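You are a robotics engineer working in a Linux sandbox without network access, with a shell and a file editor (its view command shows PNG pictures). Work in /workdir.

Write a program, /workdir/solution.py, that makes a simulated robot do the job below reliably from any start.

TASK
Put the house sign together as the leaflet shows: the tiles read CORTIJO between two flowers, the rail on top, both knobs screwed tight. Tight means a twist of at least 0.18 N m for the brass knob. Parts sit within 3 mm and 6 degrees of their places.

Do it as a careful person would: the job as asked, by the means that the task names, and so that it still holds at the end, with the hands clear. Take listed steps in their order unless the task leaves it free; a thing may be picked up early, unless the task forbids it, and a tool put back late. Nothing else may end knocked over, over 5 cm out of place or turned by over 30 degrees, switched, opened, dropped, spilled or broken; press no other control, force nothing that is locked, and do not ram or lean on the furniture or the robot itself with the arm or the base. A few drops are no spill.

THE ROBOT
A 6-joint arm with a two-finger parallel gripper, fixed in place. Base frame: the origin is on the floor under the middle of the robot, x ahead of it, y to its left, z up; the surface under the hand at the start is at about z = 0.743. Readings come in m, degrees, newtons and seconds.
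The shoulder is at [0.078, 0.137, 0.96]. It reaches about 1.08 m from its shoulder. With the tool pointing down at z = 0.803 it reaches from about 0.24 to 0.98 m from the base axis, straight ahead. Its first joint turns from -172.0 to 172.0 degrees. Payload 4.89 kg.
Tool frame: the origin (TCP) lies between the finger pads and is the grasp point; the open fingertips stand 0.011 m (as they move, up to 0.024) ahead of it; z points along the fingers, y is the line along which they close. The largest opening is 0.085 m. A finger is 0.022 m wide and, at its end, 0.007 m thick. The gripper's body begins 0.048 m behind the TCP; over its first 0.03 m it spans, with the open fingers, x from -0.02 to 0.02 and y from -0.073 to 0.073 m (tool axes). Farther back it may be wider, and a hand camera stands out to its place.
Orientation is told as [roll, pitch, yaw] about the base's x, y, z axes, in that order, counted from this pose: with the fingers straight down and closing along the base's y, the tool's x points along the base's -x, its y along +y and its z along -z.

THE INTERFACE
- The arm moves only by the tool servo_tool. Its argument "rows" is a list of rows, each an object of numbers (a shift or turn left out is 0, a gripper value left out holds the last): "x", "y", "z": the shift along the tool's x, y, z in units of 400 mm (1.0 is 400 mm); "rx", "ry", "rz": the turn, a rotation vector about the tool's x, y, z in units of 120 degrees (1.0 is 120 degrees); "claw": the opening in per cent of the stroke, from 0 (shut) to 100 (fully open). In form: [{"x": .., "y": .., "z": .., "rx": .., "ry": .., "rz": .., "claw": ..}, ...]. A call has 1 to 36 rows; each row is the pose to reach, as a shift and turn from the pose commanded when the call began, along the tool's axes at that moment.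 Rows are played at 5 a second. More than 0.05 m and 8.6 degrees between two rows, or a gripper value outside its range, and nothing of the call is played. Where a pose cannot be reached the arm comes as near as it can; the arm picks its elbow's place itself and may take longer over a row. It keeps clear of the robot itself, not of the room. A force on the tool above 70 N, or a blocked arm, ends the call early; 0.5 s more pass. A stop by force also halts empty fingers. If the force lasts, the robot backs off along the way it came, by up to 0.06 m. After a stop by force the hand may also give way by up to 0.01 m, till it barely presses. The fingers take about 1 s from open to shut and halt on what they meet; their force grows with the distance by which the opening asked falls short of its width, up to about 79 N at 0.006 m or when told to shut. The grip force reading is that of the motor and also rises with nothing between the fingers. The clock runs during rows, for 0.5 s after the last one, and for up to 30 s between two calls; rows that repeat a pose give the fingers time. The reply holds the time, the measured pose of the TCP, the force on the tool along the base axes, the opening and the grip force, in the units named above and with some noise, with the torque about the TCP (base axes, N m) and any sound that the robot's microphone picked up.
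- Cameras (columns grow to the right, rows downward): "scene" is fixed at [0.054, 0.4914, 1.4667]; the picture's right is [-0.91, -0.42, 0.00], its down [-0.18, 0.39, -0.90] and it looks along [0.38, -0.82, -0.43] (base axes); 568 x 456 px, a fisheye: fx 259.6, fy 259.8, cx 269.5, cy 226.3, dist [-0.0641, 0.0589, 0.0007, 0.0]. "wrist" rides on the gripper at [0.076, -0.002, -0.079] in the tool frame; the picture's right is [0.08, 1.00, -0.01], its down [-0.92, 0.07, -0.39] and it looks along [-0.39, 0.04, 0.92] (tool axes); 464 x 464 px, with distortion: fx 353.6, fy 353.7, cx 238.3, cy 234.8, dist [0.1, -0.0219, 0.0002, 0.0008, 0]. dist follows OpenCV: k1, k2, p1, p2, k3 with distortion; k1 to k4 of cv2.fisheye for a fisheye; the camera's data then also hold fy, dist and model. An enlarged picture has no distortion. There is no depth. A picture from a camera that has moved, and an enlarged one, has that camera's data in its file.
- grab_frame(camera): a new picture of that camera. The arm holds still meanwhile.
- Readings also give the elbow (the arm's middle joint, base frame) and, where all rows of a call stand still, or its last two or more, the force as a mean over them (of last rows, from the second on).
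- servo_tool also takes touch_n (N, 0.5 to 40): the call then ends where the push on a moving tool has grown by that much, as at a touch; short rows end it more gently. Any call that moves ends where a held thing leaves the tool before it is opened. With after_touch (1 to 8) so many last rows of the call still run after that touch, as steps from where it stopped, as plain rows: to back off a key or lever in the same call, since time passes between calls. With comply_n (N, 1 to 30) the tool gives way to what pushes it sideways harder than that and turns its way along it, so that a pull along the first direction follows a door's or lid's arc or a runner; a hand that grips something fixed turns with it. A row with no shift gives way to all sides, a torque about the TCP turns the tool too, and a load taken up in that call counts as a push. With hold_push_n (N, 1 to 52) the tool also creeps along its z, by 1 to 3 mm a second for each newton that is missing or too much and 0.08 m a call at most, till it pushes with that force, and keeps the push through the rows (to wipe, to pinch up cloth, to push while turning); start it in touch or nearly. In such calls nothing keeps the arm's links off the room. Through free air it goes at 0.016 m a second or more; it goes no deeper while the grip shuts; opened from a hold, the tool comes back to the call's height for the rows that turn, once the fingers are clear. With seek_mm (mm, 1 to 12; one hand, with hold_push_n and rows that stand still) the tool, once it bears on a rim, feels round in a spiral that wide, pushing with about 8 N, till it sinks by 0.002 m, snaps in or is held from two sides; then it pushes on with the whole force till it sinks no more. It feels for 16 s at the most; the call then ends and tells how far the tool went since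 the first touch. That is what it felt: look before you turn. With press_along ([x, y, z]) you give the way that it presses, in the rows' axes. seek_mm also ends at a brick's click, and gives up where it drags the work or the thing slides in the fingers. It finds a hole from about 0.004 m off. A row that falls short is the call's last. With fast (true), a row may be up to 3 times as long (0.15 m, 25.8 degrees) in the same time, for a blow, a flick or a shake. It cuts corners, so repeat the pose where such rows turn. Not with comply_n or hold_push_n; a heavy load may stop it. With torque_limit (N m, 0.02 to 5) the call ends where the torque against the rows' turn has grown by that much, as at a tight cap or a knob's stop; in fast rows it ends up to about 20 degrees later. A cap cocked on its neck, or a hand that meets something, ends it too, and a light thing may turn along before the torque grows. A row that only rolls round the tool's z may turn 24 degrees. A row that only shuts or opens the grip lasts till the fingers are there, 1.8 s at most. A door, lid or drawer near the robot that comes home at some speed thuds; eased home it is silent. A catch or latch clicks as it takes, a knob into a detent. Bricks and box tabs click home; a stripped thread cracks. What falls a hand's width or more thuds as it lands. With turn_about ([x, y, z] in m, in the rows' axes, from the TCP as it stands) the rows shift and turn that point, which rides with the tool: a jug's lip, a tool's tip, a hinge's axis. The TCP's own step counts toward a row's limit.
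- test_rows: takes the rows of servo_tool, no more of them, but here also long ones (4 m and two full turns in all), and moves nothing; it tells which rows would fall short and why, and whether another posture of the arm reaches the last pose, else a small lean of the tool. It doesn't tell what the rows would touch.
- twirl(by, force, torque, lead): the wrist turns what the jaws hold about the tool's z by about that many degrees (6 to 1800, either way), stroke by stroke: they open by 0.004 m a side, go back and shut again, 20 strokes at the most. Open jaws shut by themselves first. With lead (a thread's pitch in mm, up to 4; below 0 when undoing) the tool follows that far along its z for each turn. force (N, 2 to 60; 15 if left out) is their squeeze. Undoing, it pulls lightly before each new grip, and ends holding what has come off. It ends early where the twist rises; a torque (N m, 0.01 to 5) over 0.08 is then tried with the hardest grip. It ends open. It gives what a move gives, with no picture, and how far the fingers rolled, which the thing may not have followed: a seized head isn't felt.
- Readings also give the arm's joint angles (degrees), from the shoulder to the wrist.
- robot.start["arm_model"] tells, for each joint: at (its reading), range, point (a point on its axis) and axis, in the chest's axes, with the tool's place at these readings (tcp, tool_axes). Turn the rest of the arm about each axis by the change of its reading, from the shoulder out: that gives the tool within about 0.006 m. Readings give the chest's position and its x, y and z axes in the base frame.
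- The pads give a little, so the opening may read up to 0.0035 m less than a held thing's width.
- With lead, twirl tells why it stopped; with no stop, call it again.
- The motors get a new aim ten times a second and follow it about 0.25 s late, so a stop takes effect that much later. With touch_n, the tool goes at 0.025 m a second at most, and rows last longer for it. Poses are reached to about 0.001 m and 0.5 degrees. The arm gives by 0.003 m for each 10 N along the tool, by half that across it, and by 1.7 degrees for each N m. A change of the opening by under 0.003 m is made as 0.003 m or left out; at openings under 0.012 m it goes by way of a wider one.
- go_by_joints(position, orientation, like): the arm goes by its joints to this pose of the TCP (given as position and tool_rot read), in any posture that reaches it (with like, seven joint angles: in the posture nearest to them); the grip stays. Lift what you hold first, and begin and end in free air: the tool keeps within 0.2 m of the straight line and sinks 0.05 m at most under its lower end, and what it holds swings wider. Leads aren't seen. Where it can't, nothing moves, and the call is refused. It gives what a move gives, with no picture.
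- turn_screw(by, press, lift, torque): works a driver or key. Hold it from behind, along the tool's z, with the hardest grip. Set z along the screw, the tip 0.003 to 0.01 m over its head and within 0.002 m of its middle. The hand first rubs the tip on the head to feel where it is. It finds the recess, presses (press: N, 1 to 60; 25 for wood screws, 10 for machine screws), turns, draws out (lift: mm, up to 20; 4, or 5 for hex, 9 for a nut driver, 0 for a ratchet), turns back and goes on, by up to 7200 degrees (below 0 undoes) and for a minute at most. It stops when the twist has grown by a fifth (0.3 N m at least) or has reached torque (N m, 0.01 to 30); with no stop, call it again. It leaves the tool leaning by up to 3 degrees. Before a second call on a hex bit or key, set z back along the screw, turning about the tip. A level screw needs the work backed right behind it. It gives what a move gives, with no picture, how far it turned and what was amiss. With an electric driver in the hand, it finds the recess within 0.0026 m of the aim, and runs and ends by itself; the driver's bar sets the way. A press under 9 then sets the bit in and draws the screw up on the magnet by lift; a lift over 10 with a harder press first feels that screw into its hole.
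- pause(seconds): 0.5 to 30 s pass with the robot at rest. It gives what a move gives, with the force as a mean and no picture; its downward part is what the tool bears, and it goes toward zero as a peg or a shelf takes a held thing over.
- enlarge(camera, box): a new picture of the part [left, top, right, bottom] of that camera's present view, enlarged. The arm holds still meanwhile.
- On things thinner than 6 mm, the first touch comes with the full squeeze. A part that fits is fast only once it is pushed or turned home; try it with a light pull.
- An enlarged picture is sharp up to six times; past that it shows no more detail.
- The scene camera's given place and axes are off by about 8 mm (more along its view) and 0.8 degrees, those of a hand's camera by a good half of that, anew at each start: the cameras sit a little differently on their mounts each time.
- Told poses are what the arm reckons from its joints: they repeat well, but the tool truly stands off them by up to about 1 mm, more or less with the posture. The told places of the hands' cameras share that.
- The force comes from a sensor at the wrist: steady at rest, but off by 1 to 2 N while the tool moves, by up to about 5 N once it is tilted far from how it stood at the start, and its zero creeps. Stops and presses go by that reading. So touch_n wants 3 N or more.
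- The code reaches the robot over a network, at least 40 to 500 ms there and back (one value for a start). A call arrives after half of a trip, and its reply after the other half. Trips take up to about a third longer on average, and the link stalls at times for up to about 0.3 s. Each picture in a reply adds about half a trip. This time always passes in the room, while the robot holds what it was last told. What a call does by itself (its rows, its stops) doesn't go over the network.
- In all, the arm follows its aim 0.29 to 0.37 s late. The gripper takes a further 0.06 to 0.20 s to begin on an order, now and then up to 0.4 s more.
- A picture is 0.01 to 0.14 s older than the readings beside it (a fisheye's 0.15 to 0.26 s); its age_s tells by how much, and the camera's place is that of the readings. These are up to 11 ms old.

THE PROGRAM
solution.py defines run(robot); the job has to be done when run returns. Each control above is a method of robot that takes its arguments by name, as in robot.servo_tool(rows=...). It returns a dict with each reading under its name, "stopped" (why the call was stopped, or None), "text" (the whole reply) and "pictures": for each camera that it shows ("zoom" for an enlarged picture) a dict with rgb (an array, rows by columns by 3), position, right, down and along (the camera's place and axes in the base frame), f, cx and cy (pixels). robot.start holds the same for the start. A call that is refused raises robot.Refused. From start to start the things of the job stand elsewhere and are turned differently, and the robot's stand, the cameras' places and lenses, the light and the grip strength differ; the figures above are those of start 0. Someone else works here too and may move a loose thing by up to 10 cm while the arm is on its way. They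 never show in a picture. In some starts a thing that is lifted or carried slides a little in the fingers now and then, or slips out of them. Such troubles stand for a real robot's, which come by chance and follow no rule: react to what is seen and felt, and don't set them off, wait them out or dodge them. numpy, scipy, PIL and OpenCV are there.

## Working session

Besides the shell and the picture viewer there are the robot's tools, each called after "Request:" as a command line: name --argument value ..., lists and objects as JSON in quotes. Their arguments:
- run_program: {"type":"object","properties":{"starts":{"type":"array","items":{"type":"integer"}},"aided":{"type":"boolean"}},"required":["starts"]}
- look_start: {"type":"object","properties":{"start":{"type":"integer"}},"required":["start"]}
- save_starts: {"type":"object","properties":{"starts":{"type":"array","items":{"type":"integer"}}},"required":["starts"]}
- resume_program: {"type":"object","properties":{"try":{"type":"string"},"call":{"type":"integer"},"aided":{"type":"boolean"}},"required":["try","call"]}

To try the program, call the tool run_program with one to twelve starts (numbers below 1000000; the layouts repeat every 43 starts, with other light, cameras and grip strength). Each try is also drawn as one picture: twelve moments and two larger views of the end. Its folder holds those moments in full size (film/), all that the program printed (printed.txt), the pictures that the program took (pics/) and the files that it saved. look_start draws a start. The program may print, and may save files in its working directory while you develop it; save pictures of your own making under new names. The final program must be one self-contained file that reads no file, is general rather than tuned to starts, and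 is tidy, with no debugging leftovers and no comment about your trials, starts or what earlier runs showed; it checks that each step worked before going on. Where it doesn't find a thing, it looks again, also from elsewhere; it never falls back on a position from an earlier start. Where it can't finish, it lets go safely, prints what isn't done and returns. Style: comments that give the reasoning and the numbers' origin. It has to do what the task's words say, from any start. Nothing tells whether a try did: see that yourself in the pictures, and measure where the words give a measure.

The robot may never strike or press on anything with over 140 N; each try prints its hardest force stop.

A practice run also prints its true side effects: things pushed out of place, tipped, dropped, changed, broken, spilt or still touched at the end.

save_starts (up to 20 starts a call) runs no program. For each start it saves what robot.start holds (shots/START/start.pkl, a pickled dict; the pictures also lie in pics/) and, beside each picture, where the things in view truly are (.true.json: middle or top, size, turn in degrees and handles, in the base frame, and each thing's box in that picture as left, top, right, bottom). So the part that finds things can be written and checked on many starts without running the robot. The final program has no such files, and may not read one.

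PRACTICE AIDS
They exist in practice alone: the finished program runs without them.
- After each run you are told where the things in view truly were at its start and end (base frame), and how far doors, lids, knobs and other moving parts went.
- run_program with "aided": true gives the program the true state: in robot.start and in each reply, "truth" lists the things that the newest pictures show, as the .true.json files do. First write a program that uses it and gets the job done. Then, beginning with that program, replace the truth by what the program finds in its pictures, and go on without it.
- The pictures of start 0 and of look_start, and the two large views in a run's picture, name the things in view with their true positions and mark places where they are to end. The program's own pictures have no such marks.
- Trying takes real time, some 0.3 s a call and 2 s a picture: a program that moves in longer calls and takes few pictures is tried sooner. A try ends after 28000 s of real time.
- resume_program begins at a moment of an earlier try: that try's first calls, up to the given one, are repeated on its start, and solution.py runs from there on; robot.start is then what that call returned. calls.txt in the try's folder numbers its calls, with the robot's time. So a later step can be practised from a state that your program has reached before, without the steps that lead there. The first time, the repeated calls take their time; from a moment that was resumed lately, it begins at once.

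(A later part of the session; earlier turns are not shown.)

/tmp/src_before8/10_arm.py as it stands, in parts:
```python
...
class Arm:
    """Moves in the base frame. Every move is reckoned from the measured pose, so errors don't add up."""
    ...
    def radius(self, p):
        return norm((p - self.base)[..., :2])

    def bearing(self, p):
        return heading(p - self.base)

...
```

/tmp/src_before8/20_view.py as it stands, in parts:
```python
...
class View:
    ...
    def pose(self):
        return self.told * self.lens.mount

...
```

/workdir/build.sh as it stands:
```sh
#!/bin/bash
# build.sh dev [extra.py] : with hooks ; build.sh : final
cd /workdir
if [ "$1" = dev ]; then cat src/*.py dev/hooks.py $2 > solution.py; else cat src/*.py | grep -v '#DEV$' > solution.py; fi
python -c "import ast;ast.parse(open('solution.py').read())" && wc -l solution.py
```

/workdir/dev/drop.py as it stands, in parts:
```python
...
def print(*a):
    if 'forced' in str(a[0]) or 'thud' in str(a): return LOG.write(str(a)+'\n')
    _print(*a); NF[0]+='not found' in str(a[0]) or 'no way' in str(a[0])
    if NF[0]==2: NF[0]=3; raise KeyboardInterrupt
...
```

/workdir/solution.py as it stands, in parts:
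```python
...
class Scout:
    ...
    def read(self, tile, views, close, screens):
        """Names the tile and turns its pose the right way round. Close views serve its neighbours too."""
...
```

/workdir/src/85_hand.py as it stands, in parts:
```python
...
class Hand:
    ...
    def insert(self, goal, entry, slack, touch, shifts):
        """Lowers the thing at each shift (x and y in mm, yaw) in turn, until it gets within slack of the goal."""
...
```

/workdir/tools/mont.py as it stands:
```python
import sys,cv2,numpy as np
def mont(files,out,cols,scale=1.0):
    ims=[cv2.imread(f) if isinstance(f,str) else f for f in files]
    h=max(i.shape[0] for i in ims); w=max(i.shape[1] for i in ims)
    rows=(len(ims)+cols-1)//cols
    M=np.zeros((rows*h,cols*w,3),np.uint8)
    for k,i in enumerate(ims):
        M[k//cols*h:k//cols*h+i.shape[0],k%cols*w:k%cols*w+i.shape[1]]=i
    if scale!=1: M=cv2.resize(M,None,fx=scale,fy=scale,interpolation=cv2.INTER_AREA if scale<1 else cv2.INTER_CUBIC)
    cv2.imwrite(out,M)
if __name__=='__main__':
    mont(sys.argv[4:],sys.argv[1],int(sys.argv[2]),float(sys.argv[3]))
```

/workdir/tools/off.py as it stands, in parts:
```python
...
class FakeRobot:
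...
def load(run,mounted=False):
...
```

View /tmp/a.png

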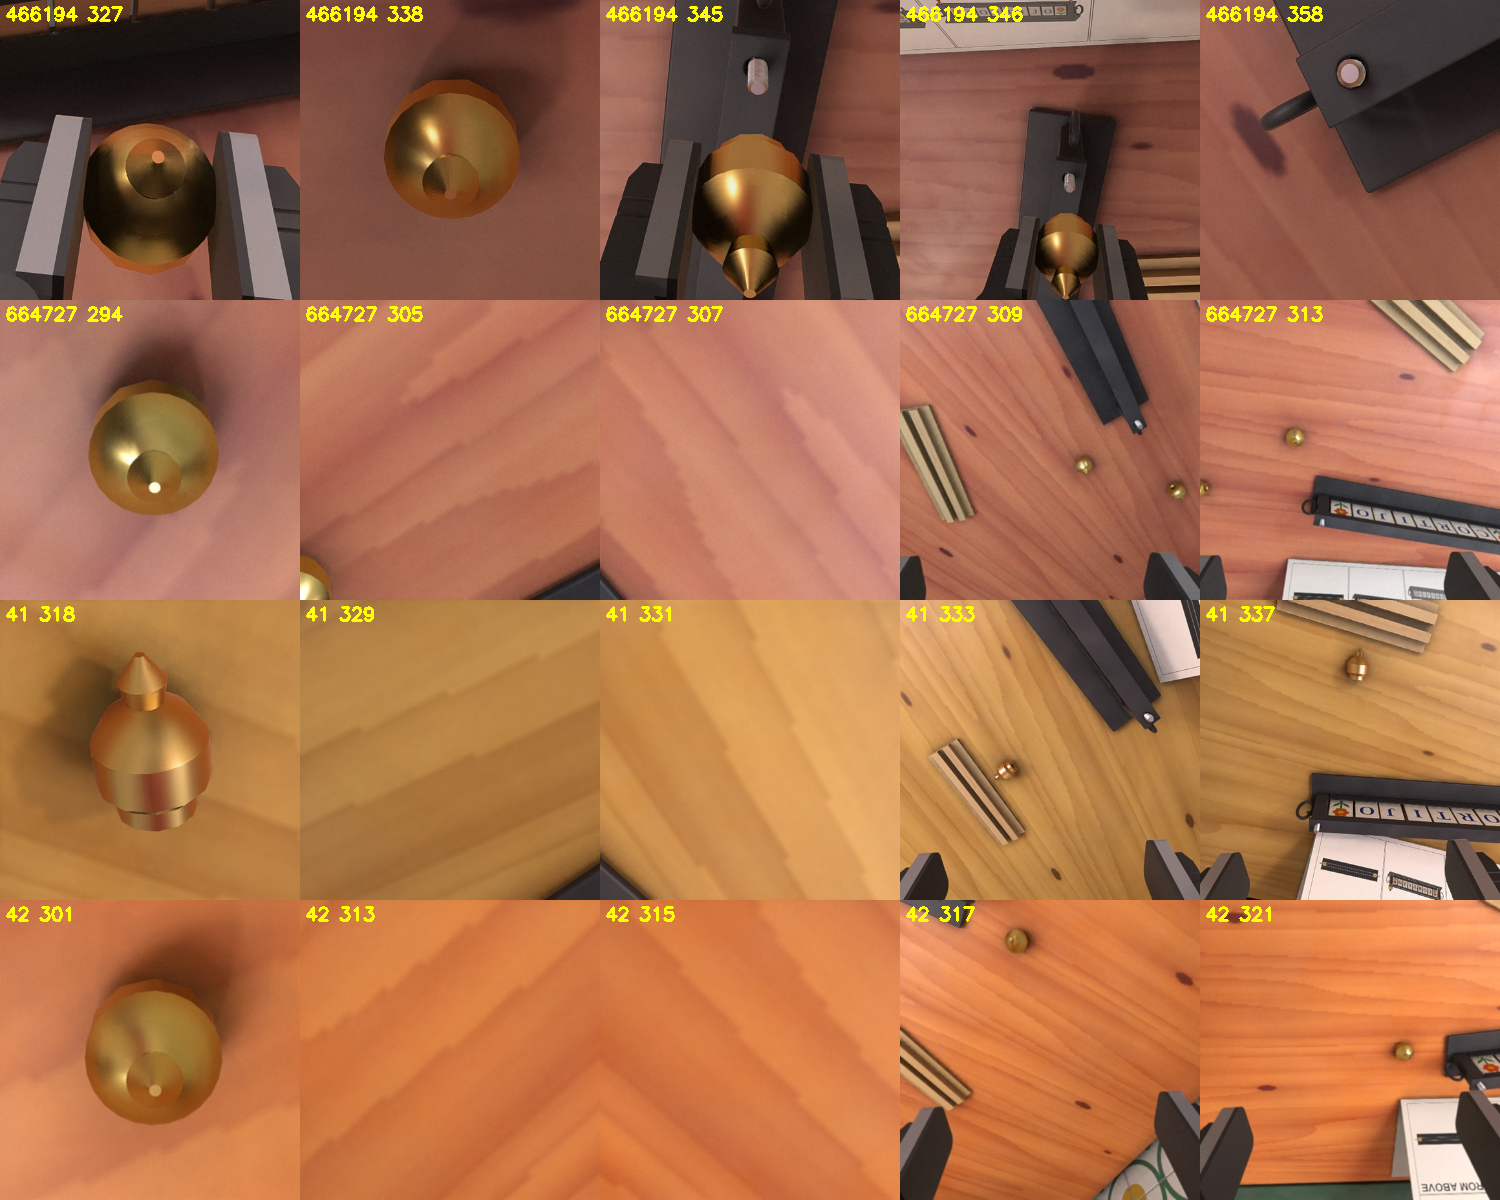

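```bash
cd /workdir && for f in 70_grasp 80_scout 85_hand 90_job; do sed -i '1s/^/\n/' src/$f.py; done; ./build.sh; python - <<'E'
import re,glob,random
s=open('/workdir/solution.py').read()
print([len(m.group(1)) for m in re.finditer(r'(\n*)# -{20}.*',s)])
used={int(r.split('start')[1].split('_')[0]) for r in glob.glob('/workdir/runs/*start*')}
random.seed(91)
lay=list(range(43)); random.shuffle(lay)
out=[]
for l in lay:
    while True:
        n=l+43*random.randrange(2000,23000)
        if n not in used: break
    out.append(n)
print(454302%43,250522%43); print(out); print(lay)
E
awk 'length>120' solution.py
```

```text
2158 solution.py
[3, 3, 3, 3, 3, 3, 3, 3, 3, 3, 3, 3, 3]
7 4
[821992, 169506, 636837, 687674, 344787, 842889, 363480, 184555, 847379, 700150, 671324, 978915, 485079, 823656, 583457, 302148, 938296, 879975, 711917, 568262, 720350, 883156, 371350, 571759, 712365, 583860, 169667, 965001, 669808, 339124, 807559, 516829, 393723, 820499, 904497, 861804, 294320, 929087, 228656, 662640, 151715, 98937, 545374]
[4, 0, 7, 18, 13, 3, 1, 42, 21, 24, 8, 20, 39, 34, 33, 30, 36, 23, 9, 17, 14, 22, 2, 31, 27, 6, 32, 38, 40, 26, 19, 12, 15, 16, 35, 41, 28, 29, 25, 10, 11, 37, 5]
```

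Request:
run_program --starts '[454302,250522,821992,169506,636837,687674,344787,842889,363480,184555,847379,700150]' --aided false

```text
start 454302: the program ran to its end; ended at 1046 s after 495 calls; force stops 0; side effects: none; picture: runs/055_start454302/film.png
truly, at the start (base frame, m): iron sign frame middle [0.915, -0.008, 0.788], turned -92.0 degrees; flower tile middle [0.682, 0.157, 0.779], turned -93.0 degrees; letter c tile middle [0.587, -0.09, 0.778], turned -123.0 degrees; letter o tile middle [0.636, -0.015, 0.778], turned -123.0 degrees; letter r tile middle [0.688, 0.304, 0.779], turned -92.0 degrees; letter t tile middle [0.68, 0.111, 0.779], turned 88.0 degrees; letter i tile middle [0.612, -0.052, 0.778], turned 54.0 degrees; letter j tile middle [0.562, -0.128, 0.778], turned 57.0 degrees; letter o tile middle [0.684, 0.202, 0.779], turned 88.0 degrees; flower tile middle [0.686, 0.248, 0.779], turned -92.0 degrees; top rail middle [0.821, 0.396, 0.748], turned -76.0 degrees; brass knob middle [0.682, -0.102, 0.754], turned -71.0 degrees; brass knob middle [0.822, -0.329, 0.759], turned -105.0 degrees; short tile holder middle [0.599, -0.071, 0.749], turned -123.0 degrees
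truly, at the end (base frame, m): iron sign frame middle [0.915, -0.008, 0.788], turned -92.0 degrees; flower tile middle [0.92, 0.131, 0.785], turned -92.0 degrees; letter c tile middle [0.919, 0.096, 0.785], turned -92.0 degrees; letter o tile middle [0.912, -0.112, 0.785], turned -92.0 degrees; letter r tile middle [0.917, 0.026, 0.785], turned -92.0 degrees; letter t tile middle [0.915, -0.007, 0.785], turned -92.0 degrees; letter i tile middle [0.914, -0.042, 0.785], turned -92.0 degrees; letter j tile middle [0.913, -0.076, 0.785], turned -92.0 degrees; letter o tile middle [0.918, 0.061, 0.785], turned -92.0 degrees; flower tile middle [0.911, -0.147, 0.785], turned -92.0 degrees; top rail middle [0.915, -0.008, 0.815], turned -92.0 degrees; brass knob middle [0.91, -0.174, 0.839], turned -16.0 degrees; brass knob middle [0.921, 0.158, 0.839], turned 33.0 degrees; short tile holder middle [0.599, -0.071, 0.749], turned -123.0 degrees; long tile holder middle [0.684, 0.202, 0.75], turned -92.0 degrees
The knobs are tightened to 0.30 and 0.32 N m.
The sign is put together.

start 250522: the program ran to its end; ended at 1194 s after 539 calls; force stops 0; side effects: none; picture: runs/055_start250522/film.png
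truly, at the start (base frame, m): iron sign frame middle [0.755, 0.326, 0.781], turned 160.0 degrees; flower tile middle [0.728, 0.109, 0.774], turned 96.0 degrees; letter c tile middle [0.643, 0.557, 0.773], turned -97.0 degrees; letter o tile middle [0.656, 0.489, 0.773], turned -101.0 degrees; letter r tile middle [0.737, 0.021, 0.774], turned 96.0 degrees; letter t tile middle [0.662, 0.529, 0.773], turned 82.0 degrees; letter i tile middle [0.7, 0.145, 0.774], turned -84.0 degrees; letter j tile middle [0.678, 0.65, 0.773], turned -100.0 degrees; letter o tile middle [0.733, 0.065, 0.774], turned -83.0 degrees; flower tile middle [0.673, 0.61, 0.773], turned 82.0 degrees; top rail middle [0.844, 0.584, 0.746], turned -126.0 degrees; brass knob middle [0.88, 0.172, 0.755], turned -91.0 degrees; brass knob middle [0.968, 0.064, 0.755], turned -97.0 degrees; short tile holder middle [0.731, 0.087, 0.748], turned -84.0 degrees
truly, at the end (base frame, m): iron sign frame middle [0.757, 0.325, 0.781], turned 157.0 degrees; letter o tile middle [0.814, 0.302, 0.779], turned 157.0 degrees; letter r tile middle [0.785, 0.314, 0.779], turned 157.0 degrees; letter t tile middle [0.757, 0.326, 0.779], turned 157.0 degrees; letter i tile middle [0.727, 0.337, 0.779], turned 157.0 degrees; letter j tile middle [0.699, 0.35, 0.779], turned 157.0 degrees; letter o tile middle [0.67, 0.361, 0.779], turned 157.0 degrees; flower tile middle [0.642, 0.373, 0.779], turned 157.0 degrees; top rail middle [0.756, 0.326, 0.806], turned -23.0 degrees; brass knob middle [0.894, 0.268, 0.827], turned -115.0 degrees; brass knob middle [0.619, 0.383, 0.827], turned -156.0 degrees; long tile holder middle [0.667, 0.569, 0.747], turned -98.0 degrees
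Trouble with tile 2 (C): the C doesn't go down into its place.
The knobs are tightened to 0.32 and 0.35 N m.
The sign is put together.

start 821992: the program ran to its end; ended at 1401 s after 530 calls; force stops 0; side effects: none; picture: runs/055_start821992/film.png
truly, at the start (base frame, m): iron sign frame middle [0.755, 0.326, 0.781], turned 160.0 degrees; flower tile middle [0.728, 0.109, 0.774], turned 96.0 degrees; letter c tile middle [0.643, 0.557, 0.773], turned -97.0 degrees; letter o tile middle [0.656, 0.489, 0.773], turned -101.0 degrees; letter r tile middle [0.737, 0.021, 0.774], turned 96.0 degrees; letter t tile middle [0.662, 0.529, 0.773], turned 82.0 degrees; letter i tile middle [0.7, 0.145, 0.774], turned -84.0 degrees; letter j tile middle [0.678, 0.65, 0.773], turned -100.0 degrees; letter o tile middle [0.733, 0.065, 0.774], turned -83.0 degrees; flower tile middle [0.673, 0.61, 0.773], turned 82.0 degrees; top rail middle [0.844, 0.584, 0.746], turned -126.0 degrees; brass knob middle [0.88, 0.172, 0.755], turned -91.0 degrees; brass knob middle [0.968, 0.064, 0.755], turned -97.0 degrees
truly, at the end (base frame, m): iron sign frame middle [0.752, 0.327, 0.781], turned 159.0 degrees; flower tile middle [0.868, 0.283, 0.779], turned 159.0 degrees; letter c tile middle [0.839, 0.293, 0.779], turned 159.0 degrees; letter o tile middle [0.81, 0.304, 0.779], turned 159.0 degrees; letter r tile middle [0.782, 0.316, 0.779], turned 159.0 degrees; letter t tile middle [0.752, 0.327, 0.779], turned 160.0 degrees; letter i tile middle [0.723, 0.337, 0.779], turned 159.0 degrees; letter j tile middle [0.694, 0.348, 0.779], turned 159.0 degrees; letter o tile middle [0.665, 0.36, 0.779], turned 159.0 degrees; flower tile middle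 [0.636, 0.37, 0.779], turned 159.0 degrees; top rail middle [0.752, 0.327, 0.806], turned -21.0 degrees; brass knob middle [0.613, 0.379, 0.827], turned -76.0 degrees; long tile holder middle [0.666, 0.57, 0.747], turned -97.0 degrees
truly, parts that move: kitchen light switch turns from -10 (shut) to 10 (open) degrees: 10 at the start, 10 to 10 on the way, 10 at the end; pantry light switch turns from -10 (shut) to 10 (open) degrees: 10 at the start, 10 to 10 on the way, 10 at the end
Trouble with the rail: the fingers shut to 0.0 mm at the rail.
The knobs are tightened to 0.31 and 0.31 N m.
The sign is put together.

start 169506: the program ran to its end; ended at 1085 s after 497 calls; force stops 0; side effects: none; picture: runs/055_start169506/film.png
truly, at the start (base frame, m): iron sign frame middle [0.695, 0.316, 0.791], turned 26.0 degrees; flower tile middle [0.683, 0.171, 0.781], turned -71.0 degrees; letter c tile middle [0.723, 0.547, 0.781], turned -96.0 degrees; letter o tile middle [0.73, 0.037, 0.781], turned -70.0 degrees; letter r tile middle [0.728, 0.594, 0.781], turned -97.0 degrees; letter t tile middle [0.718, 0.501, 0.781], turned -96.0 degrees; letter i tile middle [0.713, 0.454, 0.781], turned 83.0 degrees; letter j tile middle [0.714, 0.081, 0.781], turned 109.0 degrees; letter o tile middle [0.699, 0.126, 0.781], turned 110.0 degrees; flower tile middle [0.733, 0.64, 0.781], turned -99.0 degrees; top rail middle [0.846, 0.659, 0.75], turned -109.0 degrees
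truly, at the end (base frame, m): iron sign frame middle [0.696, 0.315, 0.791], turned 26.0 degrees; flower tile middle [0.568, 0.251, 0.788], turned 26.0 degrees; letter c tile middle [0.601, 0.268, 0.788], turned 27.0 degrees; letter o tile middle [0.792, 0.363, 0.788], turned 26.0 degrees; letter r tile middle [0.664, 0.3, 0.788], turned 26.0 degrees; letter t tile middle [0.696, 0.315, 0.788], turned 26.0 degrees; letter i tile middle [0.728, 0.331, 0.788], turned 26.0 degrees; letter j tile middle [0.759, 0.347, 0.788], turned 26.0 degrees; letter o tile middle [0.632, 0.284, 0.788], turned 26.0 degrees; flower tile middle [0.823, 0.378, 0.788], turned 26.0 degrees; top rail middle [0.697, 0.315, 0.819], turned -154.0 degrees; brass knob middle [0.542, 0.239, 0.843], turned -137.0 degrees; brass knob middle [0.849, 0.392, 0.843], turned -90.0 degrees; short tile holder middle [0.706, 0.104, 0.752], turned -71.0 degrees
truly, parts that move: kitchen light switch turns from -10 (shut) to 10 (open) degrees: 10 at the start, 10 to 10 on the way, 10 at the end; pantry light switch turns from -10 (shut) to 10 (open) degrees: 10 at the start, 10 to 10 on the way, 10 at the end
Trouble with starting the left knob: the fingers shut to 0.0 mm at the knob.
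The knobs are tightened to 0.35 and 0.31 N m.
The sign is put together.

start 636837: the program ran to its end; ended at 1121 s after 519 calls; force stops 0; side effects: none; picture: runs/055_start636837/film.png
truly, at the start (base frame, m): iron sign frame middle [0.915, -0.008, 0.788], turned -92.0 degrees; flower tile middle [0.682, 0.157, 0.779], turned -93.0 degrees; letter c tile middle [0.587, -0.09, 0.778], turned -123.0 degrees; letter o tile middle [0.636, -0.015, 0.778], turned -123.0 degrees; letter r tile middle [0.688, 0.304, 0.779], turned -92.0 degrees; letter t tile middle [0.68, 0.111, 0.779], turned 88.0 degrees; letter i tile middle [0.612, -0.052, 0.778], turned 54.0 degrees; letter j tile middle [0.562, -0.128, 0.778], turned 57.0 degrees; letter o tile middle [0.684, 0.202, 0.779], turned 88.0 degrees; flower tile middle [0.686, 0.248, 0.779], turned -92.0 degrees; top rail middle [0.821, 0.396, 0.748], turned -76.0 degrees; brass knob middle [0.682, -0.102, 0.754], turned -71.0 degrees; brass knob middle [0.822, -0.329, 0.759], turned -105.0 degrees; short tile holder middle [0.599, -0.071, 0.749], turned -123.0 degrees; long tile holder middle [0.684, 0.202, 0.75], turned -92.0 degrees
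truly, at the end (base frame, m): iron sign frame middle [0.915, -0.008, 0.788], turned -92.0 degrees; flower tile middle [0.92, 0.131, 0.785], turned -92.0 degrees; letter c tile middle [0.919, 0.096, 0.785], turned -92.0 degrees; letter o tile middle [0.912, -0.111, 0.785], turned -92.0 degrees; letter r tile middle [0.916, 0.027, 0.785], turned -92.0 degrees; letter t tile middle [0.915, -0.008, 0.785], turned -92.0 degrees; letter i tile middle [0.914, -0.043, 0.785], turned -92.0 degrees; letter j tile middle [0.913, -0.077, 0.785], turned -92.0 degrees; letter o tile middle [0.917, 0.061, 0.785], turned -92.0 degrees; flower tile middle [0.911, -0.146, 0.785], turned -92.0 degrees; top rail middle [0.915, -0.008, 0.815], turned -92.0 degrees; brass knob middle [0.909, -0.174, 0.839], turned -20.0 degrees; brass knob middle [0.921, 0.159, 0.839], turned 89.0 degrees; short tile holder middle [0.599, -0.071, 0.749], turned -124.0 degrees; long tile holder middle [0.684, 0.202, 0.75], turned -92.0 degrees
The knobs are tightened to 0.39 and 0.30 N m.
The sign is put together.

start 687674: the program ran to its end; ended at 1002 s after 482 calls; force stops 0; side effects: none; picture: runs/055_start687674/film.png
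truly, at the start (base frame, m): iron sign frame middle [0.696, 0.334, 0.778], turned -14.0 degrees; flower tile middle [0.678, 0.679, 0.769], turned -95.0 degrees; letter c tile middle [0.657, 0.492, 0.769], turned 84.0 degrees; letter o tile middle [0.667, 0.586, 0.769], turned -96.0 degrees; letter r tile middle [0.621, 0.228, 0.769], turned 67.0 degrees; letter t tile middle [0.567, 0.104, 0.769], turned -114.0 degrees; letter i tile middle [0.603, 0.187, 0.769], turned 67.0 degrees; letter j tile middle [0.672, 0.632, 0.769], turned 85.0 degrees; letter o tile middle [0.662, 0.539, 0.769], turned 84.0 degrees; flower tile middle [0.585, 0.145, 0.769], turned -114.0 degrees; top rail middle [0.885, 0.614, 0.737], turned -119.0 degrees; brass knob middle [0.85, 0.076, 0.748], turned -68.0 degrees
truly, at the end (base frame, m): iron sign frame middle [0.695, 0.333, 0.778], turned -14.0 degrees; flower tile middle [0.835, 0.299, 0.775], turned -14.0 degrees; letter o tile middle [0.8, 0.308, 0.775], turned -14.0 degrees; letter r tile middle [0.66, 0.342, 0.775], turned -14.0 degrees; letter t tile middle [0.696, 0.333, 0.775], turned -14.0 degrees; letter i tile middle [0.73, 0.325, 0.775], turned -14.0 degrees; letter j tile middle [0.764, 0.316, 0.775], turned -14.0 degrees; top rail middle [0.695, 0.334, 0.806], turned -14.0 degrees; brass knob middle [0.529, 0.373, 0.831], turned -25.0 degrees; brass knob middle [0.862, 0.293, 0.831], turned -46.0 degrees; short tile holder middle [0.594, 0.166, 0.739], turned -114.0 degrees; kitchen light switch middle [0.603, -0.286, 1.171], turned to 10.0 degrees (shut -10.0, open 10.0)
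truly, parts that move: kitchen light switch turns from -10 (shut) to 10 (open) degrees: 10 at the start, 10 to 10 on the way, 10 at the end; pantry light switch turns from -10 (shut) to 10 (open) degrees: 10 at the start, 10 to 10 on the way, 10 at the end
The knobs are tightened to 0.34 and 0.32 N m.
The sign is put together.

start 344787: the program ran to its end; ended at 1130 s after 513 calls; force stops 0; side effects: none; picture: runs/055_start344787/film.png
truly, at the start (base frame, m): iron sign frame middle [0.88, 0.132, 0.79], turned -89.0 degrees; flower tile middle [0.622, -0.006, 0.78], turned 62.0 degrees; letter c tile middle [0.662, 0.317, 0.781], turned -68.0 degrees; letter o tile middle [0.679, 0.273, 0.781], turned 112.0 degrees; letter r tile middle [0.609, 0.388, 0.781], turned -73.0 degrees; letter t tile middle [0.578, -0.086, 0.78], turned 59.0 degrees; letter i tile middle [0.6, -0.046, 0.78], turned 62.0 degrees; letter j tile middle [0.643, 0.034, 0.78], turned 62.0 degrees; letter o tile middle [0.644, 0.36, 0.781], turned 112.0 degrees; flower tile middle [0.609, 0.446, 0.781], turned 112.0 degrees; top rail middle [0.805, 0.471, 0.75], turned -90.0 degrees; brass knob middle [0.837, -0.087, 0.76], turned -114.0 degrees; brass knob middle [0.83, -0.132, 0.756], turned 72.0 degrees; short tile holder middle [0.611, -0.026, 0.75], turned -118.0 degrees; long tile holder middle [0.644, 0.36, 0.751], turned -68.0 degrees
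truly, at the end (base frame, m): iron sign frame middle [0.88, 0.132, 0.79], turned -89.0 degrees; flower tile middle [0.883, -0.01, 0.787], turned -89.0 degrees; letter c tile middle [0.878, 0.239, 0.787], turned -89.0 degrees; letter o tile middle [0.879, 0.204, 0.787], turned -89.0 degrees; letter r tile middle [0.88, 0.168, 0.787], turned -89.0 degrees; letter t tile middle [0.88, 0.132, 0.787], turned -89.0 degrees; letter i tile middle [0.881, 0.097, 0.787], turned -89.0 degrees; letter j tile middle [0.881, 0.062, 0.787], turned -89.0 degrees; letter o tile middle [0.882, 0.026, 0.787], turned -89.0 degrees; flower tile middle [0.878, 0.274, 0.787], turned -89.0 degrees; top rail middle [0.881, 0.133, 0.818], turned -89.0 degrees; brass knob middle [0.877, 0.303, 0.843], turned 123.0 degrees; brass knob middle [0.883, -0.038, 0.843], turned -176.0 degrees; short tile holder middle [0.611, -0.026, 0.75], turned -118.0 degrees
The knobs are tightened to 0.31 and 0.30 N m.
The sign is put together.

start 842889: the program ran to its end; ended at 1396 s after 579 calls; force stops 0; side effects: none; picture: runs/055_start842889/film.png
truly, at the start (base frame, m): iron sign frame middle [0.806, 0.316, 0.794], turned -98.0 degrees; flower tile middle [0.551, 0.088, 0.784], turned -48.0 degrees; letter c tile middle [0.588, 0.623, 0.785], turned 93.0 degrees; letter o tile middle [0.606, 0.444, 0.785], turned 96.0 degrees; letter r tile middle [0.61, 0.026, 0.784], turned 134.0 degrees; letter t tile middle [0.592, 0.578, 0.785], turned -84.0 degrees; letter i tile middle [0.601, 0.489, 0.785], turned 96.0 degrees; letter j tile middle [0.521, 0.119, 0.784], turned 134.0 degrees; letter o tile middle [0.581, 0.057, 0.784], turned 133.0 degrees; flower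 tile middle [0.597, 0.534, 0.785], turned 96.0 degrees; top rail middle [0.696, 0.64, 0.754], turned -75.0 degrees; brass knob middle [0.71, 0.088, 0.76], turned 118.0 degrees; brass knob middle [0.823, 0.07, 0.765], turned -78.0 degrees; kitchen light switch middle [0.468, -0.304, 1.188], turned to 10.0 degrees (shut -10.0, open 10.0); pantry light switch middle [0.338, -0.304, 1.188], turned to 10.0 degrees (shut -10.0, open 10.0); short tile holder middle [0.566, 0.072, 0.755], turned -46.0 degrees
truly, at the end (base frame, m): iron sign frame middle [0.798, 0.318, 0.794], turned -94.0 degrees; flower tile middle [0.789, 0.181, 0.791], turned -94.0 degrees; letter c tile middle [0.806, 0.421, 0.791], turned -94.0 degrees; letter o tile middle [0.804, 0.387, 0.791], turned -94.0 degrees; letter r tile middle [0.801, 0.352, 0.791], turned -94.0 degrees; letter t tile middle [0.799, 0.317, 0.791], turned -94.0 degrees; letter i tile middle [0.796, 0.284, 0.791], turned -94.0 degrees; letter j tile middle [0.793, 0.249, 0.791], turned -94.0 degrees; letter o tile middle [0.791, 0.215, 0.791], turned -94.0 degrees; flower tile middle [0.809, 0.455, 0.791], turned -94.0 degrees; top rail middle [0.799, 0.319, 0.821], turned -94.0 degrees; brass knob middle [0.786, 0.153, 0.844], turned 141.0 degrees; brass knob middle [0.81, 0.483, 0.844], turned 9.0 degrees; short tile holder middle [0.566, 0.072, 0.755], turned -46.0 degrees
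truly, parts that move: kitchen light switch turns from -10 (shut) to 10 (open) degrees: 10 at the start, 10 to 10 on the way, 10 at the end; pantry light switch turns from -10 (shut) to 10 (open) degrees: 10 at the start, 10 to 10 on the way, 10 at the end
Trouble with the rail: the fingers shut to 0.0 mm at the rail.
The knobs are tightened to 0.36 and 0.30 N m.
The sign is put together.

start 363480: the program ran to its end; ended at 1235 s after 509 calls; force stops 0; side effects: none; picture: runs/055_start363480/film.png
truly, at the start (base frame, m): iron sign frame middle [0.669, 0.261, 0.781], turned 3.0 degrees; flower tile middle [0.737, 0.582, 0.771], turned -73.0 degrees; letter c tile middle [0.571, 0.1, 0.771], turned -89.0 degrees; letter o tile middle [0.572, 0.053, 0.771], turned 91.0 degrees; letter r tile middle [0.572, -0.04, 0.771], turned 90.0 degrees; letter t tile middle [0.765, 0.493, 0.771], turned -73.0 degrees; letter i tile middle [0.724, 0.626, 0.771], turned 107.0 degrees; letter j tile middle [0.71, 0.671, 0.771], turned 106.0 degrees; letter o tile middle [0.572, 0.007, 0.771], turned -89.0 degrees; flower tile middle [0.751, 0.537, 0.771], turned 107.0 degrees; top rail middle [0.839, 0.543, 0.74], turned -85.0 degrees; brass knob middle [0.774, 0.07, 0.751], turned -124.0 degrees; brass knob middle [0.756, -0.031, 0.747], turned -6.0 degrees
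truly, at the end (base frame, m): iron sign frame middle [0.669, 0.261, 0.781], turned 3.0 degrees; flower tile middle [0.81, 0.27, 0.778], turned 3.0 degrees; letter c tile middle [0.563, 0.255, 0.778], turned 3.0 degrees; letter o tile middle [0.598, 0.257, 0.778], turned 3.0 degrees; letter r tile middle [0.633, 0.259, 0.778], turned 3.0 degrees; letter t tile middle [0.67, 0.261, 0.778], turned 3.0 degrees; letter i tile middle [0.705, 0.264, 0.778], turned 3.0 degrees; letter j tile middle [0.739, 0.266, 0.778], turned 3.0 degrees; letter o tile middle [0.776, 0.268, 0.778], turned 3.0 degrees; flower tile middle [0.527, 0.253, 0.778], turned 3.0 degrees; top rail middle [0.669, 0.262, 0.809], turned -177.0 degrees; brass knob middle [0.499, 0.251, 0.833], turned 55.0 degrees; brass knob middle [0.839, 0.271, 0.833], turned -163.0 degrees; short tile holder middle [0.572, 0.03, 0.741], turned -90.0 degrees
The knobs are tightened to 0.36 and 0.32 N m.
The sign is put together.

start 184555: the program ran to its end; ended at 39 s after 27 calls; force stops 6, the hardest at 111 N; side effects: kitchen switch rocker was changed; picture: runs/055_start184555/film.png
truly, at the start (base frame, m): iron sign frame middle [0.839, 0.259, 0.784], turned -88.0 degrees; letter c tile middle [0.595, 0.069, 0.775], turned 63.0 degrees; letter o tile middle [0.574, 0.027, 0.775], turned 63.0 degrees; letter t tile middle [0.637, 0.153, 0.775], turned 63.0 degrees; letter i tile middle [0.583, 0.385, 0.775], turned -106.0 degrees; letter j tile middle [0.609, 0.473, 0.775], turned -106.0 degrees; letter o tile middle [0.571, 0.342, 0.775], turned -106.0 degrees; flower tile middle [0.616, 0.111, 0.775], turned -117.0 degrees; top rail middle [0.731, 0.553, 0.744],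 turned -101.0 degrees; brass knob middle [0.726, -0.02, 0.754], turned -84.0 degrees; brass knob middle [0.764, -0.068, 0.754], turned -66.0 degrees; kitchen light switch middle [0.463, -0.341, 1.178], turned to 10.0 degrees (shut -10.0, open 10.0); pantry light switch middle [0.333, -0.333, 1.178], turned to 10.0 degrees (shut -10.0, open 10.0)
truly, at the end (base frame, m): iron sign frame middle [0.839, 0.259, 0.784], turned -88.0 degrees; letter c tile middle [0.595, 0.069, 0.775], turned 63.0 degrees; letter o tile middle [0.574, 0.027, 0.775], turned 63.0 degrees; letter t tile middle [0.637, 0.153, 0.775], turned 63.0 degrees; letter i tile middle [0.583, 0.385, 0.775], turned -106.0 degrees; letter j tile middle [0.609, 0.473, 0.775], turned -106.0 degrees; letter o tile middle [0.571, 0.342, 0.775], turned -106.0 degrees; flower tile middle [0.616, 0.111, 0.775], turned -117.0 degrees; top rail middle [0.731, 0.553, 0.744], turned -101.0 degrees; brass knob middle [0.726, -0.02, 0.754], turned -84.0 degrees; brass knob middle [0.764, -0.068, 0.754], turned -66.0 degrees; kitchen light switch middle [0.463, -0.341, 1.177], turned to -10.0 degrees (shut -10.0, open 10.0); pantry light switch middle [0.333, -0.333, 1.178], turned to 10.0 degrees (shut -10.0, open 10.0)
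truly, parts that move: kitchen light switch turns from -10 (shut) to 10 (open) degrees: 10 at the start, -10 to 10 on the way, -10 at the end; pantry light switch turns from -10 (shut) to 10 (open) degrees: 10 at the start, 10 to 10 on the way, 10 at the end
Trouble with finding the parts: a move ended early: stopped in row 6: the force on the tool passed its limit at 88 N (the readings are from after the stop); the commanded pose is now the measured one.
Trouble with finding the parts: a move ended early: stopped in row 6: the force on the tool passed its limit at 82 N (the readings are from after the stop); the commanded pose is now the measured one.
Trouble with finding the parts: a move ended early: stopped in row 6: the force on the tool passed its limit at 85 N (the readings are from after the stop); the commanded pose is now the measured one.
Trouble with finding the parts: a move ended early: stopped in row 6: the force on the tool passed its limit at 82 N (the readings are from after the stop); the commanded pose is now the measured one.
Trouble with finding the parts: a move ended early: stopped in row 6: the force on the tool passed its limit at 83 N (the readings are from after the stop); the commanded pose is now the measured one.
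The hand could not be taken clear: a move ended early: stopped in row 4: the force on the tool passed its limit at 111 N (the readings are from after the stop); the commanded pose is now the measured one.
Not done: finding the parts, bringing the frame within reach, tile 1 (flower), tile 2 (C), tile 3 (O), tile 4 (R), tile 5 (T), tile 6 (I), tile 7 (J), tile 8 (O), tile 9 (flower), the rail, starting the left knob, starting the right knob, tightening the knobs, the last check of the tiles.

start 847379: the program ran to its end; ended at 1292 s after 622 calls; force stops 0; side effects: none; picture: runs/055_start847379/film.png
truly, at the start (base frame, m): iron sign frame middle [0.754, 0.191, 0.786], turned -174.0 degrees; flower tile middle [0.846, 0.435, 0.777], turned -53.0 degrees; letter c tile middle [0.65, -0.062, 0.777], turned 64.0 degrees; letter o tile middle [0.924, 0.329, 0.777], turned -53.0 degrees; letter r tile middle [0.898, 0.364, 0.777], turned -53.0 degrees; letter t tile middle [0.67, -0.022, 0.777], turned -112.0 degrees; letter i tile middle [0.708, 0.058, 0.777], turned -116.0 degrees; letter j tile middle [0.689, 0.018, 0.777], turned 64.0 degrees; letter o tile middle [0.851, 0.389, 0.777], turned 128.0 degrees; flower tile middle [0.82, 0.47, 0.777], turned 127.0 degrees; top rail middle [0.99, 0.352, 0.748], turned -91.0 degrees; brass knob middle [0.825, -0.085, 0.757], turned -64.0 degrees; brass knob middle [0.937, -0.14, 0.757], turned -76.0 degrees; short tile holder middle [0.679, -0.002, 0.749], turned -116.0 degrees
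truly, at the end (base frame, m): iron sign frame middle [0.754, 0.191, 0.786], turned -174.0 degrees; letter r tile middle [0.787, 0.194, 0.783], turned -174.0 degrees; letter t tile middle [0.754, 0.191, 0.783], turned -174.0 degrees; letter i tile middle [0.721, 0.187, 0.783], turned -174.0 degrees; letter j tile middle [0.688, 0.184, 0.783], turned -174.0 degrees; letter o tile middle [0.654, 0.18, 0.783], turned -174.0 degrees; flower tile middle [0.621, 0.177, 0.783], turned -174.0 degrees; top rail middle [0.753, 0.191, 0.812], turned 6.0 degrees; brass knob middle [0.913, 0.207, 0.834], turned -70.0 degrees; brass knob middle [0.595, 0.175, 0.834], turned -86.0 degrees
Trouble with tile 7 (J): the J doesn't go down into its place.
Trouble with the rail: a move ended early: stopped in row 2: the held thing left the tool; the commanded pose is now the measured one.
The knobs are tightened to 0.33 and 0.35 N m.
The sign is put together.

start 700150: the program ran to its end; ended at 1069 s after 510 calls; force stops 0; side effects: none; picture: runs/055_start700150/film.png
truly, at the start (base frame, m): iron sign frame middle [0.622, 0.26, 0.778], turned -170.0 degrees; flower tile middle [0.648, 0.137, 0.771], turned 85.0 degrees; letter c tile middle [0.641, 0.043, 0.771], turned -93.0 degrees; letter o tile middle [0.645, 0.09, 0.771], turned 82.0 degrees; letter r tile middle [0.601, 0.533, 0.77], turned -85.0 degrees; letter t tile middle [0.616, 0.408, 0.77], turned -83.0 degrees; letter i tile middle [0.611, 0.449, 0.77], turned -85.0 degrees; letter j tile middle [0.637, -0.004, 0.771], turned -95.0 degrees; letter o tile middle [0.621, 0.366, 0.77], turned 95.0 degrees; flower tile middle [0.587, 0.477, 0.77], turned -90.0 degrees; top rail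 middle [0.789, 0.505, 0.742], turned -131.0 degrees; brass knob middle [0.735, -0.016, 0.748], turned -50.0 degrees; brass knob middle [0.826, -0.077, 0.752], turned -78.0 degrees; short tile holder middle [0.643, 0.067, 0.744], turned -95.0 degrees
truly, at the end (base frame, m): iron sign frame middle [0.62, 0.26, 0.778], turned -170.0 degrees; letter o tile middle [0.526, 0.244, 0.776], turned -170.0 degrees; flower tile middle [0.494, 0.238, 0.776], turned -170.0 degrees; top rail middle [0.621, 0.26, 0.803], turned -170.0 degrees; brass knob middle [0.469, 0.234, 0.825], turned 12.0 degrees; long tile holder middle [0.611, 0.449, 0.743], turned -83.0 degrees
The knobs are tightened to 0.30 and 0.31 N m.
The sign is put together.
```

View /workdir/runs/055_start184555/film.png

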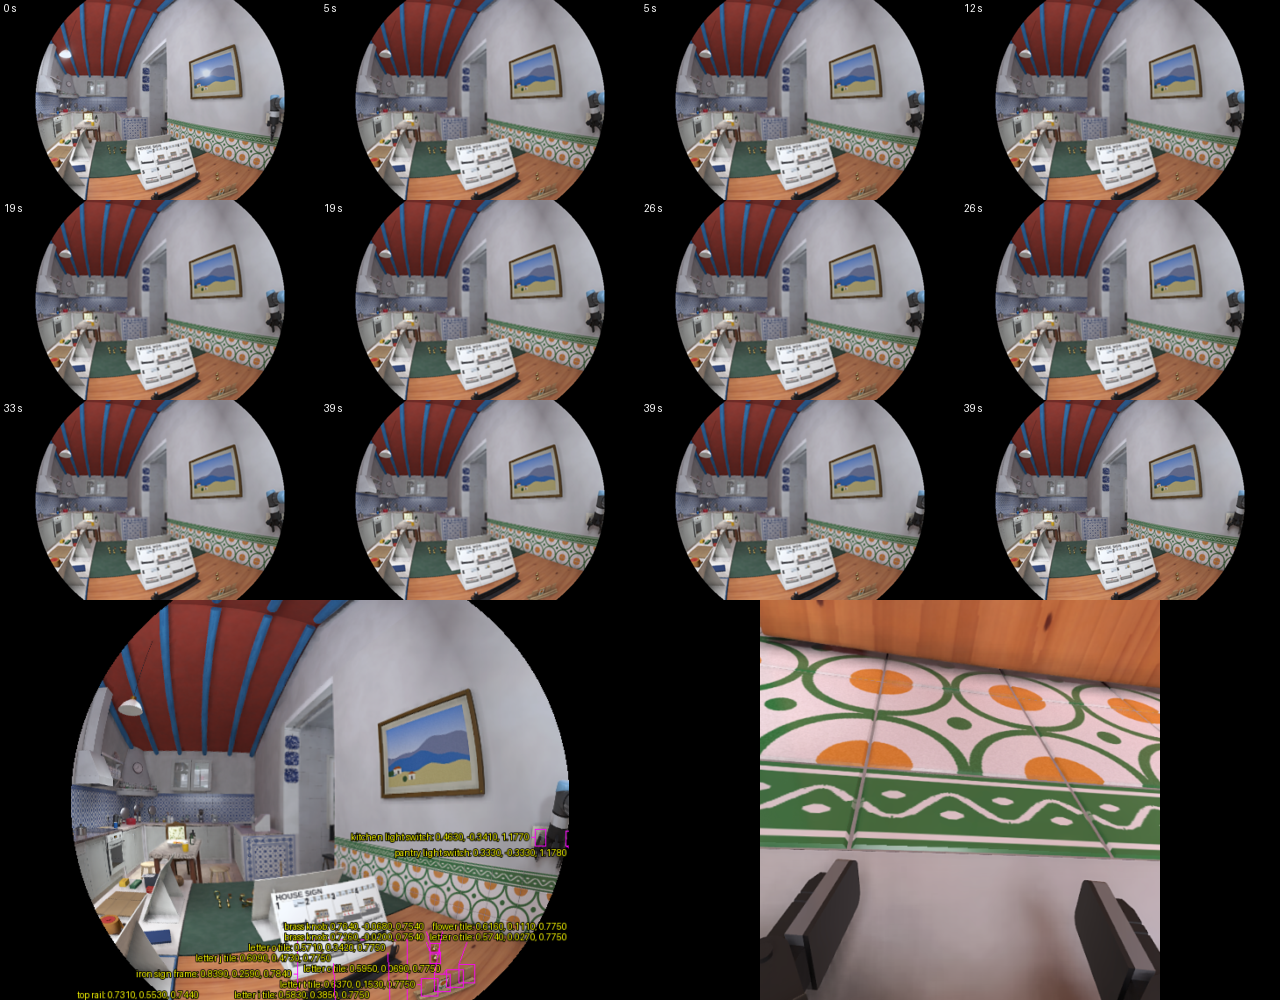

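Request:
save_starts --starts '[184555,847379]'

```text
shots/184555: start.pkl, pics/000_scene.true.json, pics/000_wrist.true.json
shots/847379: start.pkl, pics/000_scene.true.json, pics/000_wrist.true.json
```

```bash
cd /workdir && cat runs/055_start184555/calls.txt | paste - - - - - -; ls shots | wc -l; ls runs/055_start184555/pics | tr '\n' ' '
```

```text
1 0.1 s grab_frame	2 5.2 s servo_tool	3 5.4 s enlarge	4 7.4 s servo_tool	5 7.6 s enlarge	6 9.6 s servo_tool
7 12.2 s servo_tool	8 12.4 s enlarge	9 14.4 s servo_tool	10 14.6 s enlarge	11 16.6 s servo_tool	12 19.1 s servo_tool
13 19.3 s enlarge	14 21.3 s servo_tool	15 21.5 s enlarge	16 23.6 s servo_tool	17 26.1 s servo_tool	18 26.3 s enlarge
19 28.3 s servo_tool	20 28.5 s enlarge	21 30.5 s servo_tool	22 33.0 s servo_tool	23 33.3 s enlarge	24 35.3 s servo_tool
25 35.5 s enlarge	26 37.5 s servo_tool	27 38.9 s servo_tool			
74
000_scene.json 000_scene.png 000_wrist.json 000_wrist.png 001_wrist.json 001_wrist.png 004_zoom.json 004_zoom.png 006_zoom.json 006_zoom.png 010_zoom.json 010_zoom.png 012_zoom.json 012_zoom.png 016_zoom.json 016_zoom.png 018_zoom.json 018_zoom.png 022_zoom.json 022_zoom.png 024_zoom.json 024_zoom.png 028_zoom.json 028_zoom.png 030_zoom.json 030_zoom.png 
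```

```bash
cd /workdir && cat > tools/starts.py <<'E'
import sys; sys.path.insert(0,'/workdir/tools')
from off import *
def table():
    lay={}; rows=[]
    for d in glob.glob('/workdir/shots/*'):
        n=int(d.split('/')[-1]); l=n%43
        for f in glob.glob(d+'/pics/*.true.json'):
            T=json.load(open(f))
            for t in (T if isinstance(T,list) else T.get('things',T)):
                lay.setdefault(l,{}).setdefault(t['name'],t)
        rows.append(n)
    return lay,sorted(rows,key=lambda n:(n%43,n))
if __name__=='__main__':
    lay,rows=table()
    print(sorted({k for v in lay.values() for k in v}))
    print(next(v['kitchen light switch'] for v in lay.values() if 'kitchen light switch' in v))
    print([l for l in range(43) if not any('switch' in k for k in lay.get(l,{}))])
    print([l for l in range(43) if 'iron sign frame' not in lay.get(l,{})])
    out=[]
    for n in rows:
        a=Arm(FakeRobot(n)); L=lay[n%43]; sw=[v for k,v in L.items() if 'switch' in k]; fr=L.get('iron sign frame')
        out.append('%6d L%2d r%.2f b%4.0f z%.2f rot%s fb%4.0f %s'%(n,n%43,a.radius(a.pose.p),a.bearing(a.pose.p),a.pose.p[2],np.round(a.reply['tool_rot']).astype(int),a.bearing(np.array(fr['centre'])) if fr else 999,'sw %s %s'%(np.round(sw[0]['centre'][:2],2),sw[0].get('yaw')) if sw else ''))
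    print('\n'.join(out))
E
python tools/starts.py
```

```text
['brass knob', 'flower tile', 'iron sign frame', 'kitchen light switch', 'letter c tile', 'letter i tile', 'letter j tile', 'letter o tile', 'letter r tile', 'letter t tile', 'long tile holder', 'pantry light switch', 'short tile holder', 'top rail']
{'name': 'kitchen light switch', 'centre': [0.589, -0.443, 1.184], 'handles': [[0.588, -0.44, 1.184]], 'moves': 'turns', 'axis': [1.0, 0.1, 0.0], 'pivot': [0.589, -0.447, 1.183], 'now': 10.0, 'shut_open': [-10.0, 10.0]}
[1, 3, 4, 6, 7, 9, 10, 11, 12, 14, 15, 16, 17, 18, 19, 21, 23, 24, 26, 27, 28, 29, 32, 37, 39, 40, 41]
[]
     0 L 0 r0.50 b   8 z1.03 rot[0 0 0] fb  26 sw [ 0.42 -0.27] None
    43 L 0 r0.57 b  23 z1.07 rot[0 0 0] fb  26 sw [ 0.42 -0.27] None
    86 L 0 r0.52 b  68 z1.00 rot[0 0 0] fb  26 sw [ 0.42 -0.27] None
   129 L 0 r0.45 b  54 z1.04 rot[0 0 0] fb  26 sw [ 0.42 -0.27] None
     1 L 1 r0.41 b  32 z1.00 rot[0 0 0] fb  23 
    44 L 1 r0.52 b  38 z1.03 rot[0 0 0] fb  23 
    87 L 1 r0.42 b -13 z1.01 rot[0 0 0] fb  23 
   130 L 1 r0.50 b  15 z1.05 rot[0 0 0] fb  23 
624404 L 1 r0.56 b  15 z1.05 rot[0 0 0] fb  23 
     2 L 2 r0.54 b -17 z0.99 rot[0 0 0] fb  22 sw [ 0.59 -0.44] None
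    45 L 2 r0.56 b -22 z1.07 rot[0 0 0] fb  22 sw [ 0.59 -0.44] None
    88 L 2 r0.50 b  -2 z1.08 rot[0 0 0] fb  22 sw [ 0.59 -0.44] None
   131 L 2 r0.52 b  -3 z1.07 rot[0 0 0] fb  22 sw [ 0.59 -0.44] None
     3 L 3 r0.58 b  78 z1.10 rot[0 0 0] fb  23 
    46 L 3 r0.47 b  42 z1.08 rot[0 0 0] fb  23 
     4 L 4 r0.53 b  10 z1.01 rot[0 0 0] fb  25 
    47 L 4 r0.43 b  38 z1.00 rot[0 0 0] fb  25 
250522 L 4 r0.53 b  -2 z0.99 rot[0 0 0] fb  25 
     5 L 5 r0.38 b  35 z1.05 rot[0 0 0] fb  15 sw [ 0.49 -0.32] None
    48 L 5 r0.54 b -18 z0.99 rot[0 0 0] fb  15 sw [ 0.49 -0.32] None
     6 L 6 r0.53 b  94 z1.00 rot[0 0 0] fb  59 
    49 L 6 r0.47 b  87 z1.08 rot[0 0 0] fb  59 
     7 L 7 r0.39 b -40 z1.06 rot[0 0 0] fb  -1 
    50 L 7 r0.51 b  13 z1.07 rot[0 0 0] fb  -1 
454302 L 7 r0.54 b -32 z1.04 rot[0 0 0] fb  -1 
     8 L 8 r0.50 b  -3 z1.04 rot[0 0 0] fb  28 sw [ 0.35 -0.29] None
     9 L 9 r0.41 b  33 z1.02 rot[0 0 0] fb  14 
    10 L10 r0.46 b  31 z1.05 rot[0 0 0] fb  19 
227179 L10 r0.45 b -31 z1.07 rot[0 0 0] fb  19 
    11 L11 r0.54 b  29 z1.04 rot[0 0 0] fb  34 
    12 L12 r0.52 b  34 z1.03 rot[0 0 0] fb  33 
    13 L13 r0.55 b -15 z1.09 rot[0 0 0] fb   9 sw [ 0.54 -0.39] None
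    14 L14 r0.61 b  59 z1.02 rot[0 0 0] fb  31 
    15 L15 r0.52 b  36 z1.00 rot[0 0 0] fb  16 
    16 L16 r0.48 b  42 z1.06 rot[0 0 0] fb  29 
    59 L16 r0.42 b  44 z1.01 rot[0 0 0] fb  29 
   102 L16 r0.56 b  72 z1.05 rot[0 0 0] fb  29 
   145 L16 r0.50 b  13 z1.01 rot[0 0 0] fb  29 
   188 L16 r0.53 b  27 z1.08 rot[0 0 0] fb  29 
   231 L16 r0.49 b  73 z1.08 rot[0 0 0] fb  29 
    17 L17 r0.50 b  -8 z1.09 rot[0 0 0] fb  -7 
    60 L17 r0.56 b  -1 z1.02 rot[0 0 0] fb  -7 
    18 L18 r0.43 b  64 z0.99 rot[0 0 0] fb  28 
    19 L19 r0.49 b  58 z1.00 rot[0 0 0] fb  26 
    20 L20 r0.55 b   9 z1.05 rot[0 0 0] fb  22 sw [ 0.56 -0.28] None
    21 L21 r0.52 b -13 z1.05 rot[0 0 0] fb  15 
847379 L21 r0.41 b  -3 z1.03 rot[0 0 0] fb  15 
    22 L22 r0.57 b -11 z1.00 rot[0 0 0] fb  24 sw [ 0.55 -0.28] None
    23 L23 r0.54 b  30 z1.03 rot[0 0 0] fb  25 
    24 L24 r0.51 b  24 z1.02 rot[0 0 0] fb  25 
    25 L25 r0.57 b   1 z0.98 rot[0 0 0] fb  21 sw [ 0.56 -0.29] None
    26 L26 r0.58 b  98 z0.99 rot[0 0 0] fb  63 
    27 L27 r0.53 b  81 z1.07 rot[0 0 0] fb  25 
    28 L28 r0.57 b  71 z1.07 rot[0 0 0] fb  17 
    29 L29 r0.41 b -11 z1.06 rot[0 0 0] fb   1 
    30 L30 r0.52 b  53 z1.03 rot[0 0 0] fb  13 sw [ 0.32 -0.36] None
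118495 L30 r0.35 b -49 z1.06 rot[0 0 0] fb  13 sw [ 0.32 -0.36] None
    31 L31 r0.56 b  -3 z1.01 rot[0 0 0] fb  24 sw [ 0.43 -0.26] None
466194 L31 r0.60 b  76 z1.01 rot[0 0 0] fb  24 sw [ 0.43 -0.26] None
    32 L32 r0.47 b -17 z1.07 rot[0 0 0] fb  27 
823267 L32 r0.50 b  26 z1.06 rot[0 0 0] fb  27 
    33 L33 r0.47 b -29 z1.07 rot[0 0 0] fb  15 sw [ 0.46 -0.32] None
664727 L33 r0.46 b -18 z1.06 rot[0 0 0] fb  15 sw [ 0.46 -0.32] None
    34 L34 r0.57 b   4 z1.03 rot[0 0 0] fb  27 sw [ 0.53 -0.2 ] None
    35 L35 r0.50 b  -8 z1.08 rot[0 0 0] fb  24 sw [ 0.51 -0.42] None
    36 L36 r0.50 b   2 z1.01 rot[0 0 0] fb  20 sw [ 0.51 -0.27] None
758642 L36 r0.42 b -22 z1.05 rot[0 0 0] fb  20 sw [ 0.51 -0.27] None
    37 L37 r0.55 b  12 z1.09 rot[0 0 0] fb  12 
    38 L38 r0.54 b -11 z1.00 rot[0 0 0] fb  20 sw [ 0.47 -0.36] None
    39 L39 r0.42 b  34 z1.06 rot[0 0 0] fb  12 
    40 L40 r0.55 b  77 z0.98 rot[0 0 0] fb  25 
    41 L41 r0.61 b  93 z1.04 rot[0 0 0] fb  63 
    42 L42 r0.52 b  44 z1.04 rot[0 0 0] fb  18 sw [ 0.46 -0.34] None
184555 L42 r0.46 b -36 z1.05 rot[0 0 0] fb  18 sw [ 0.46 -0.34] None
```

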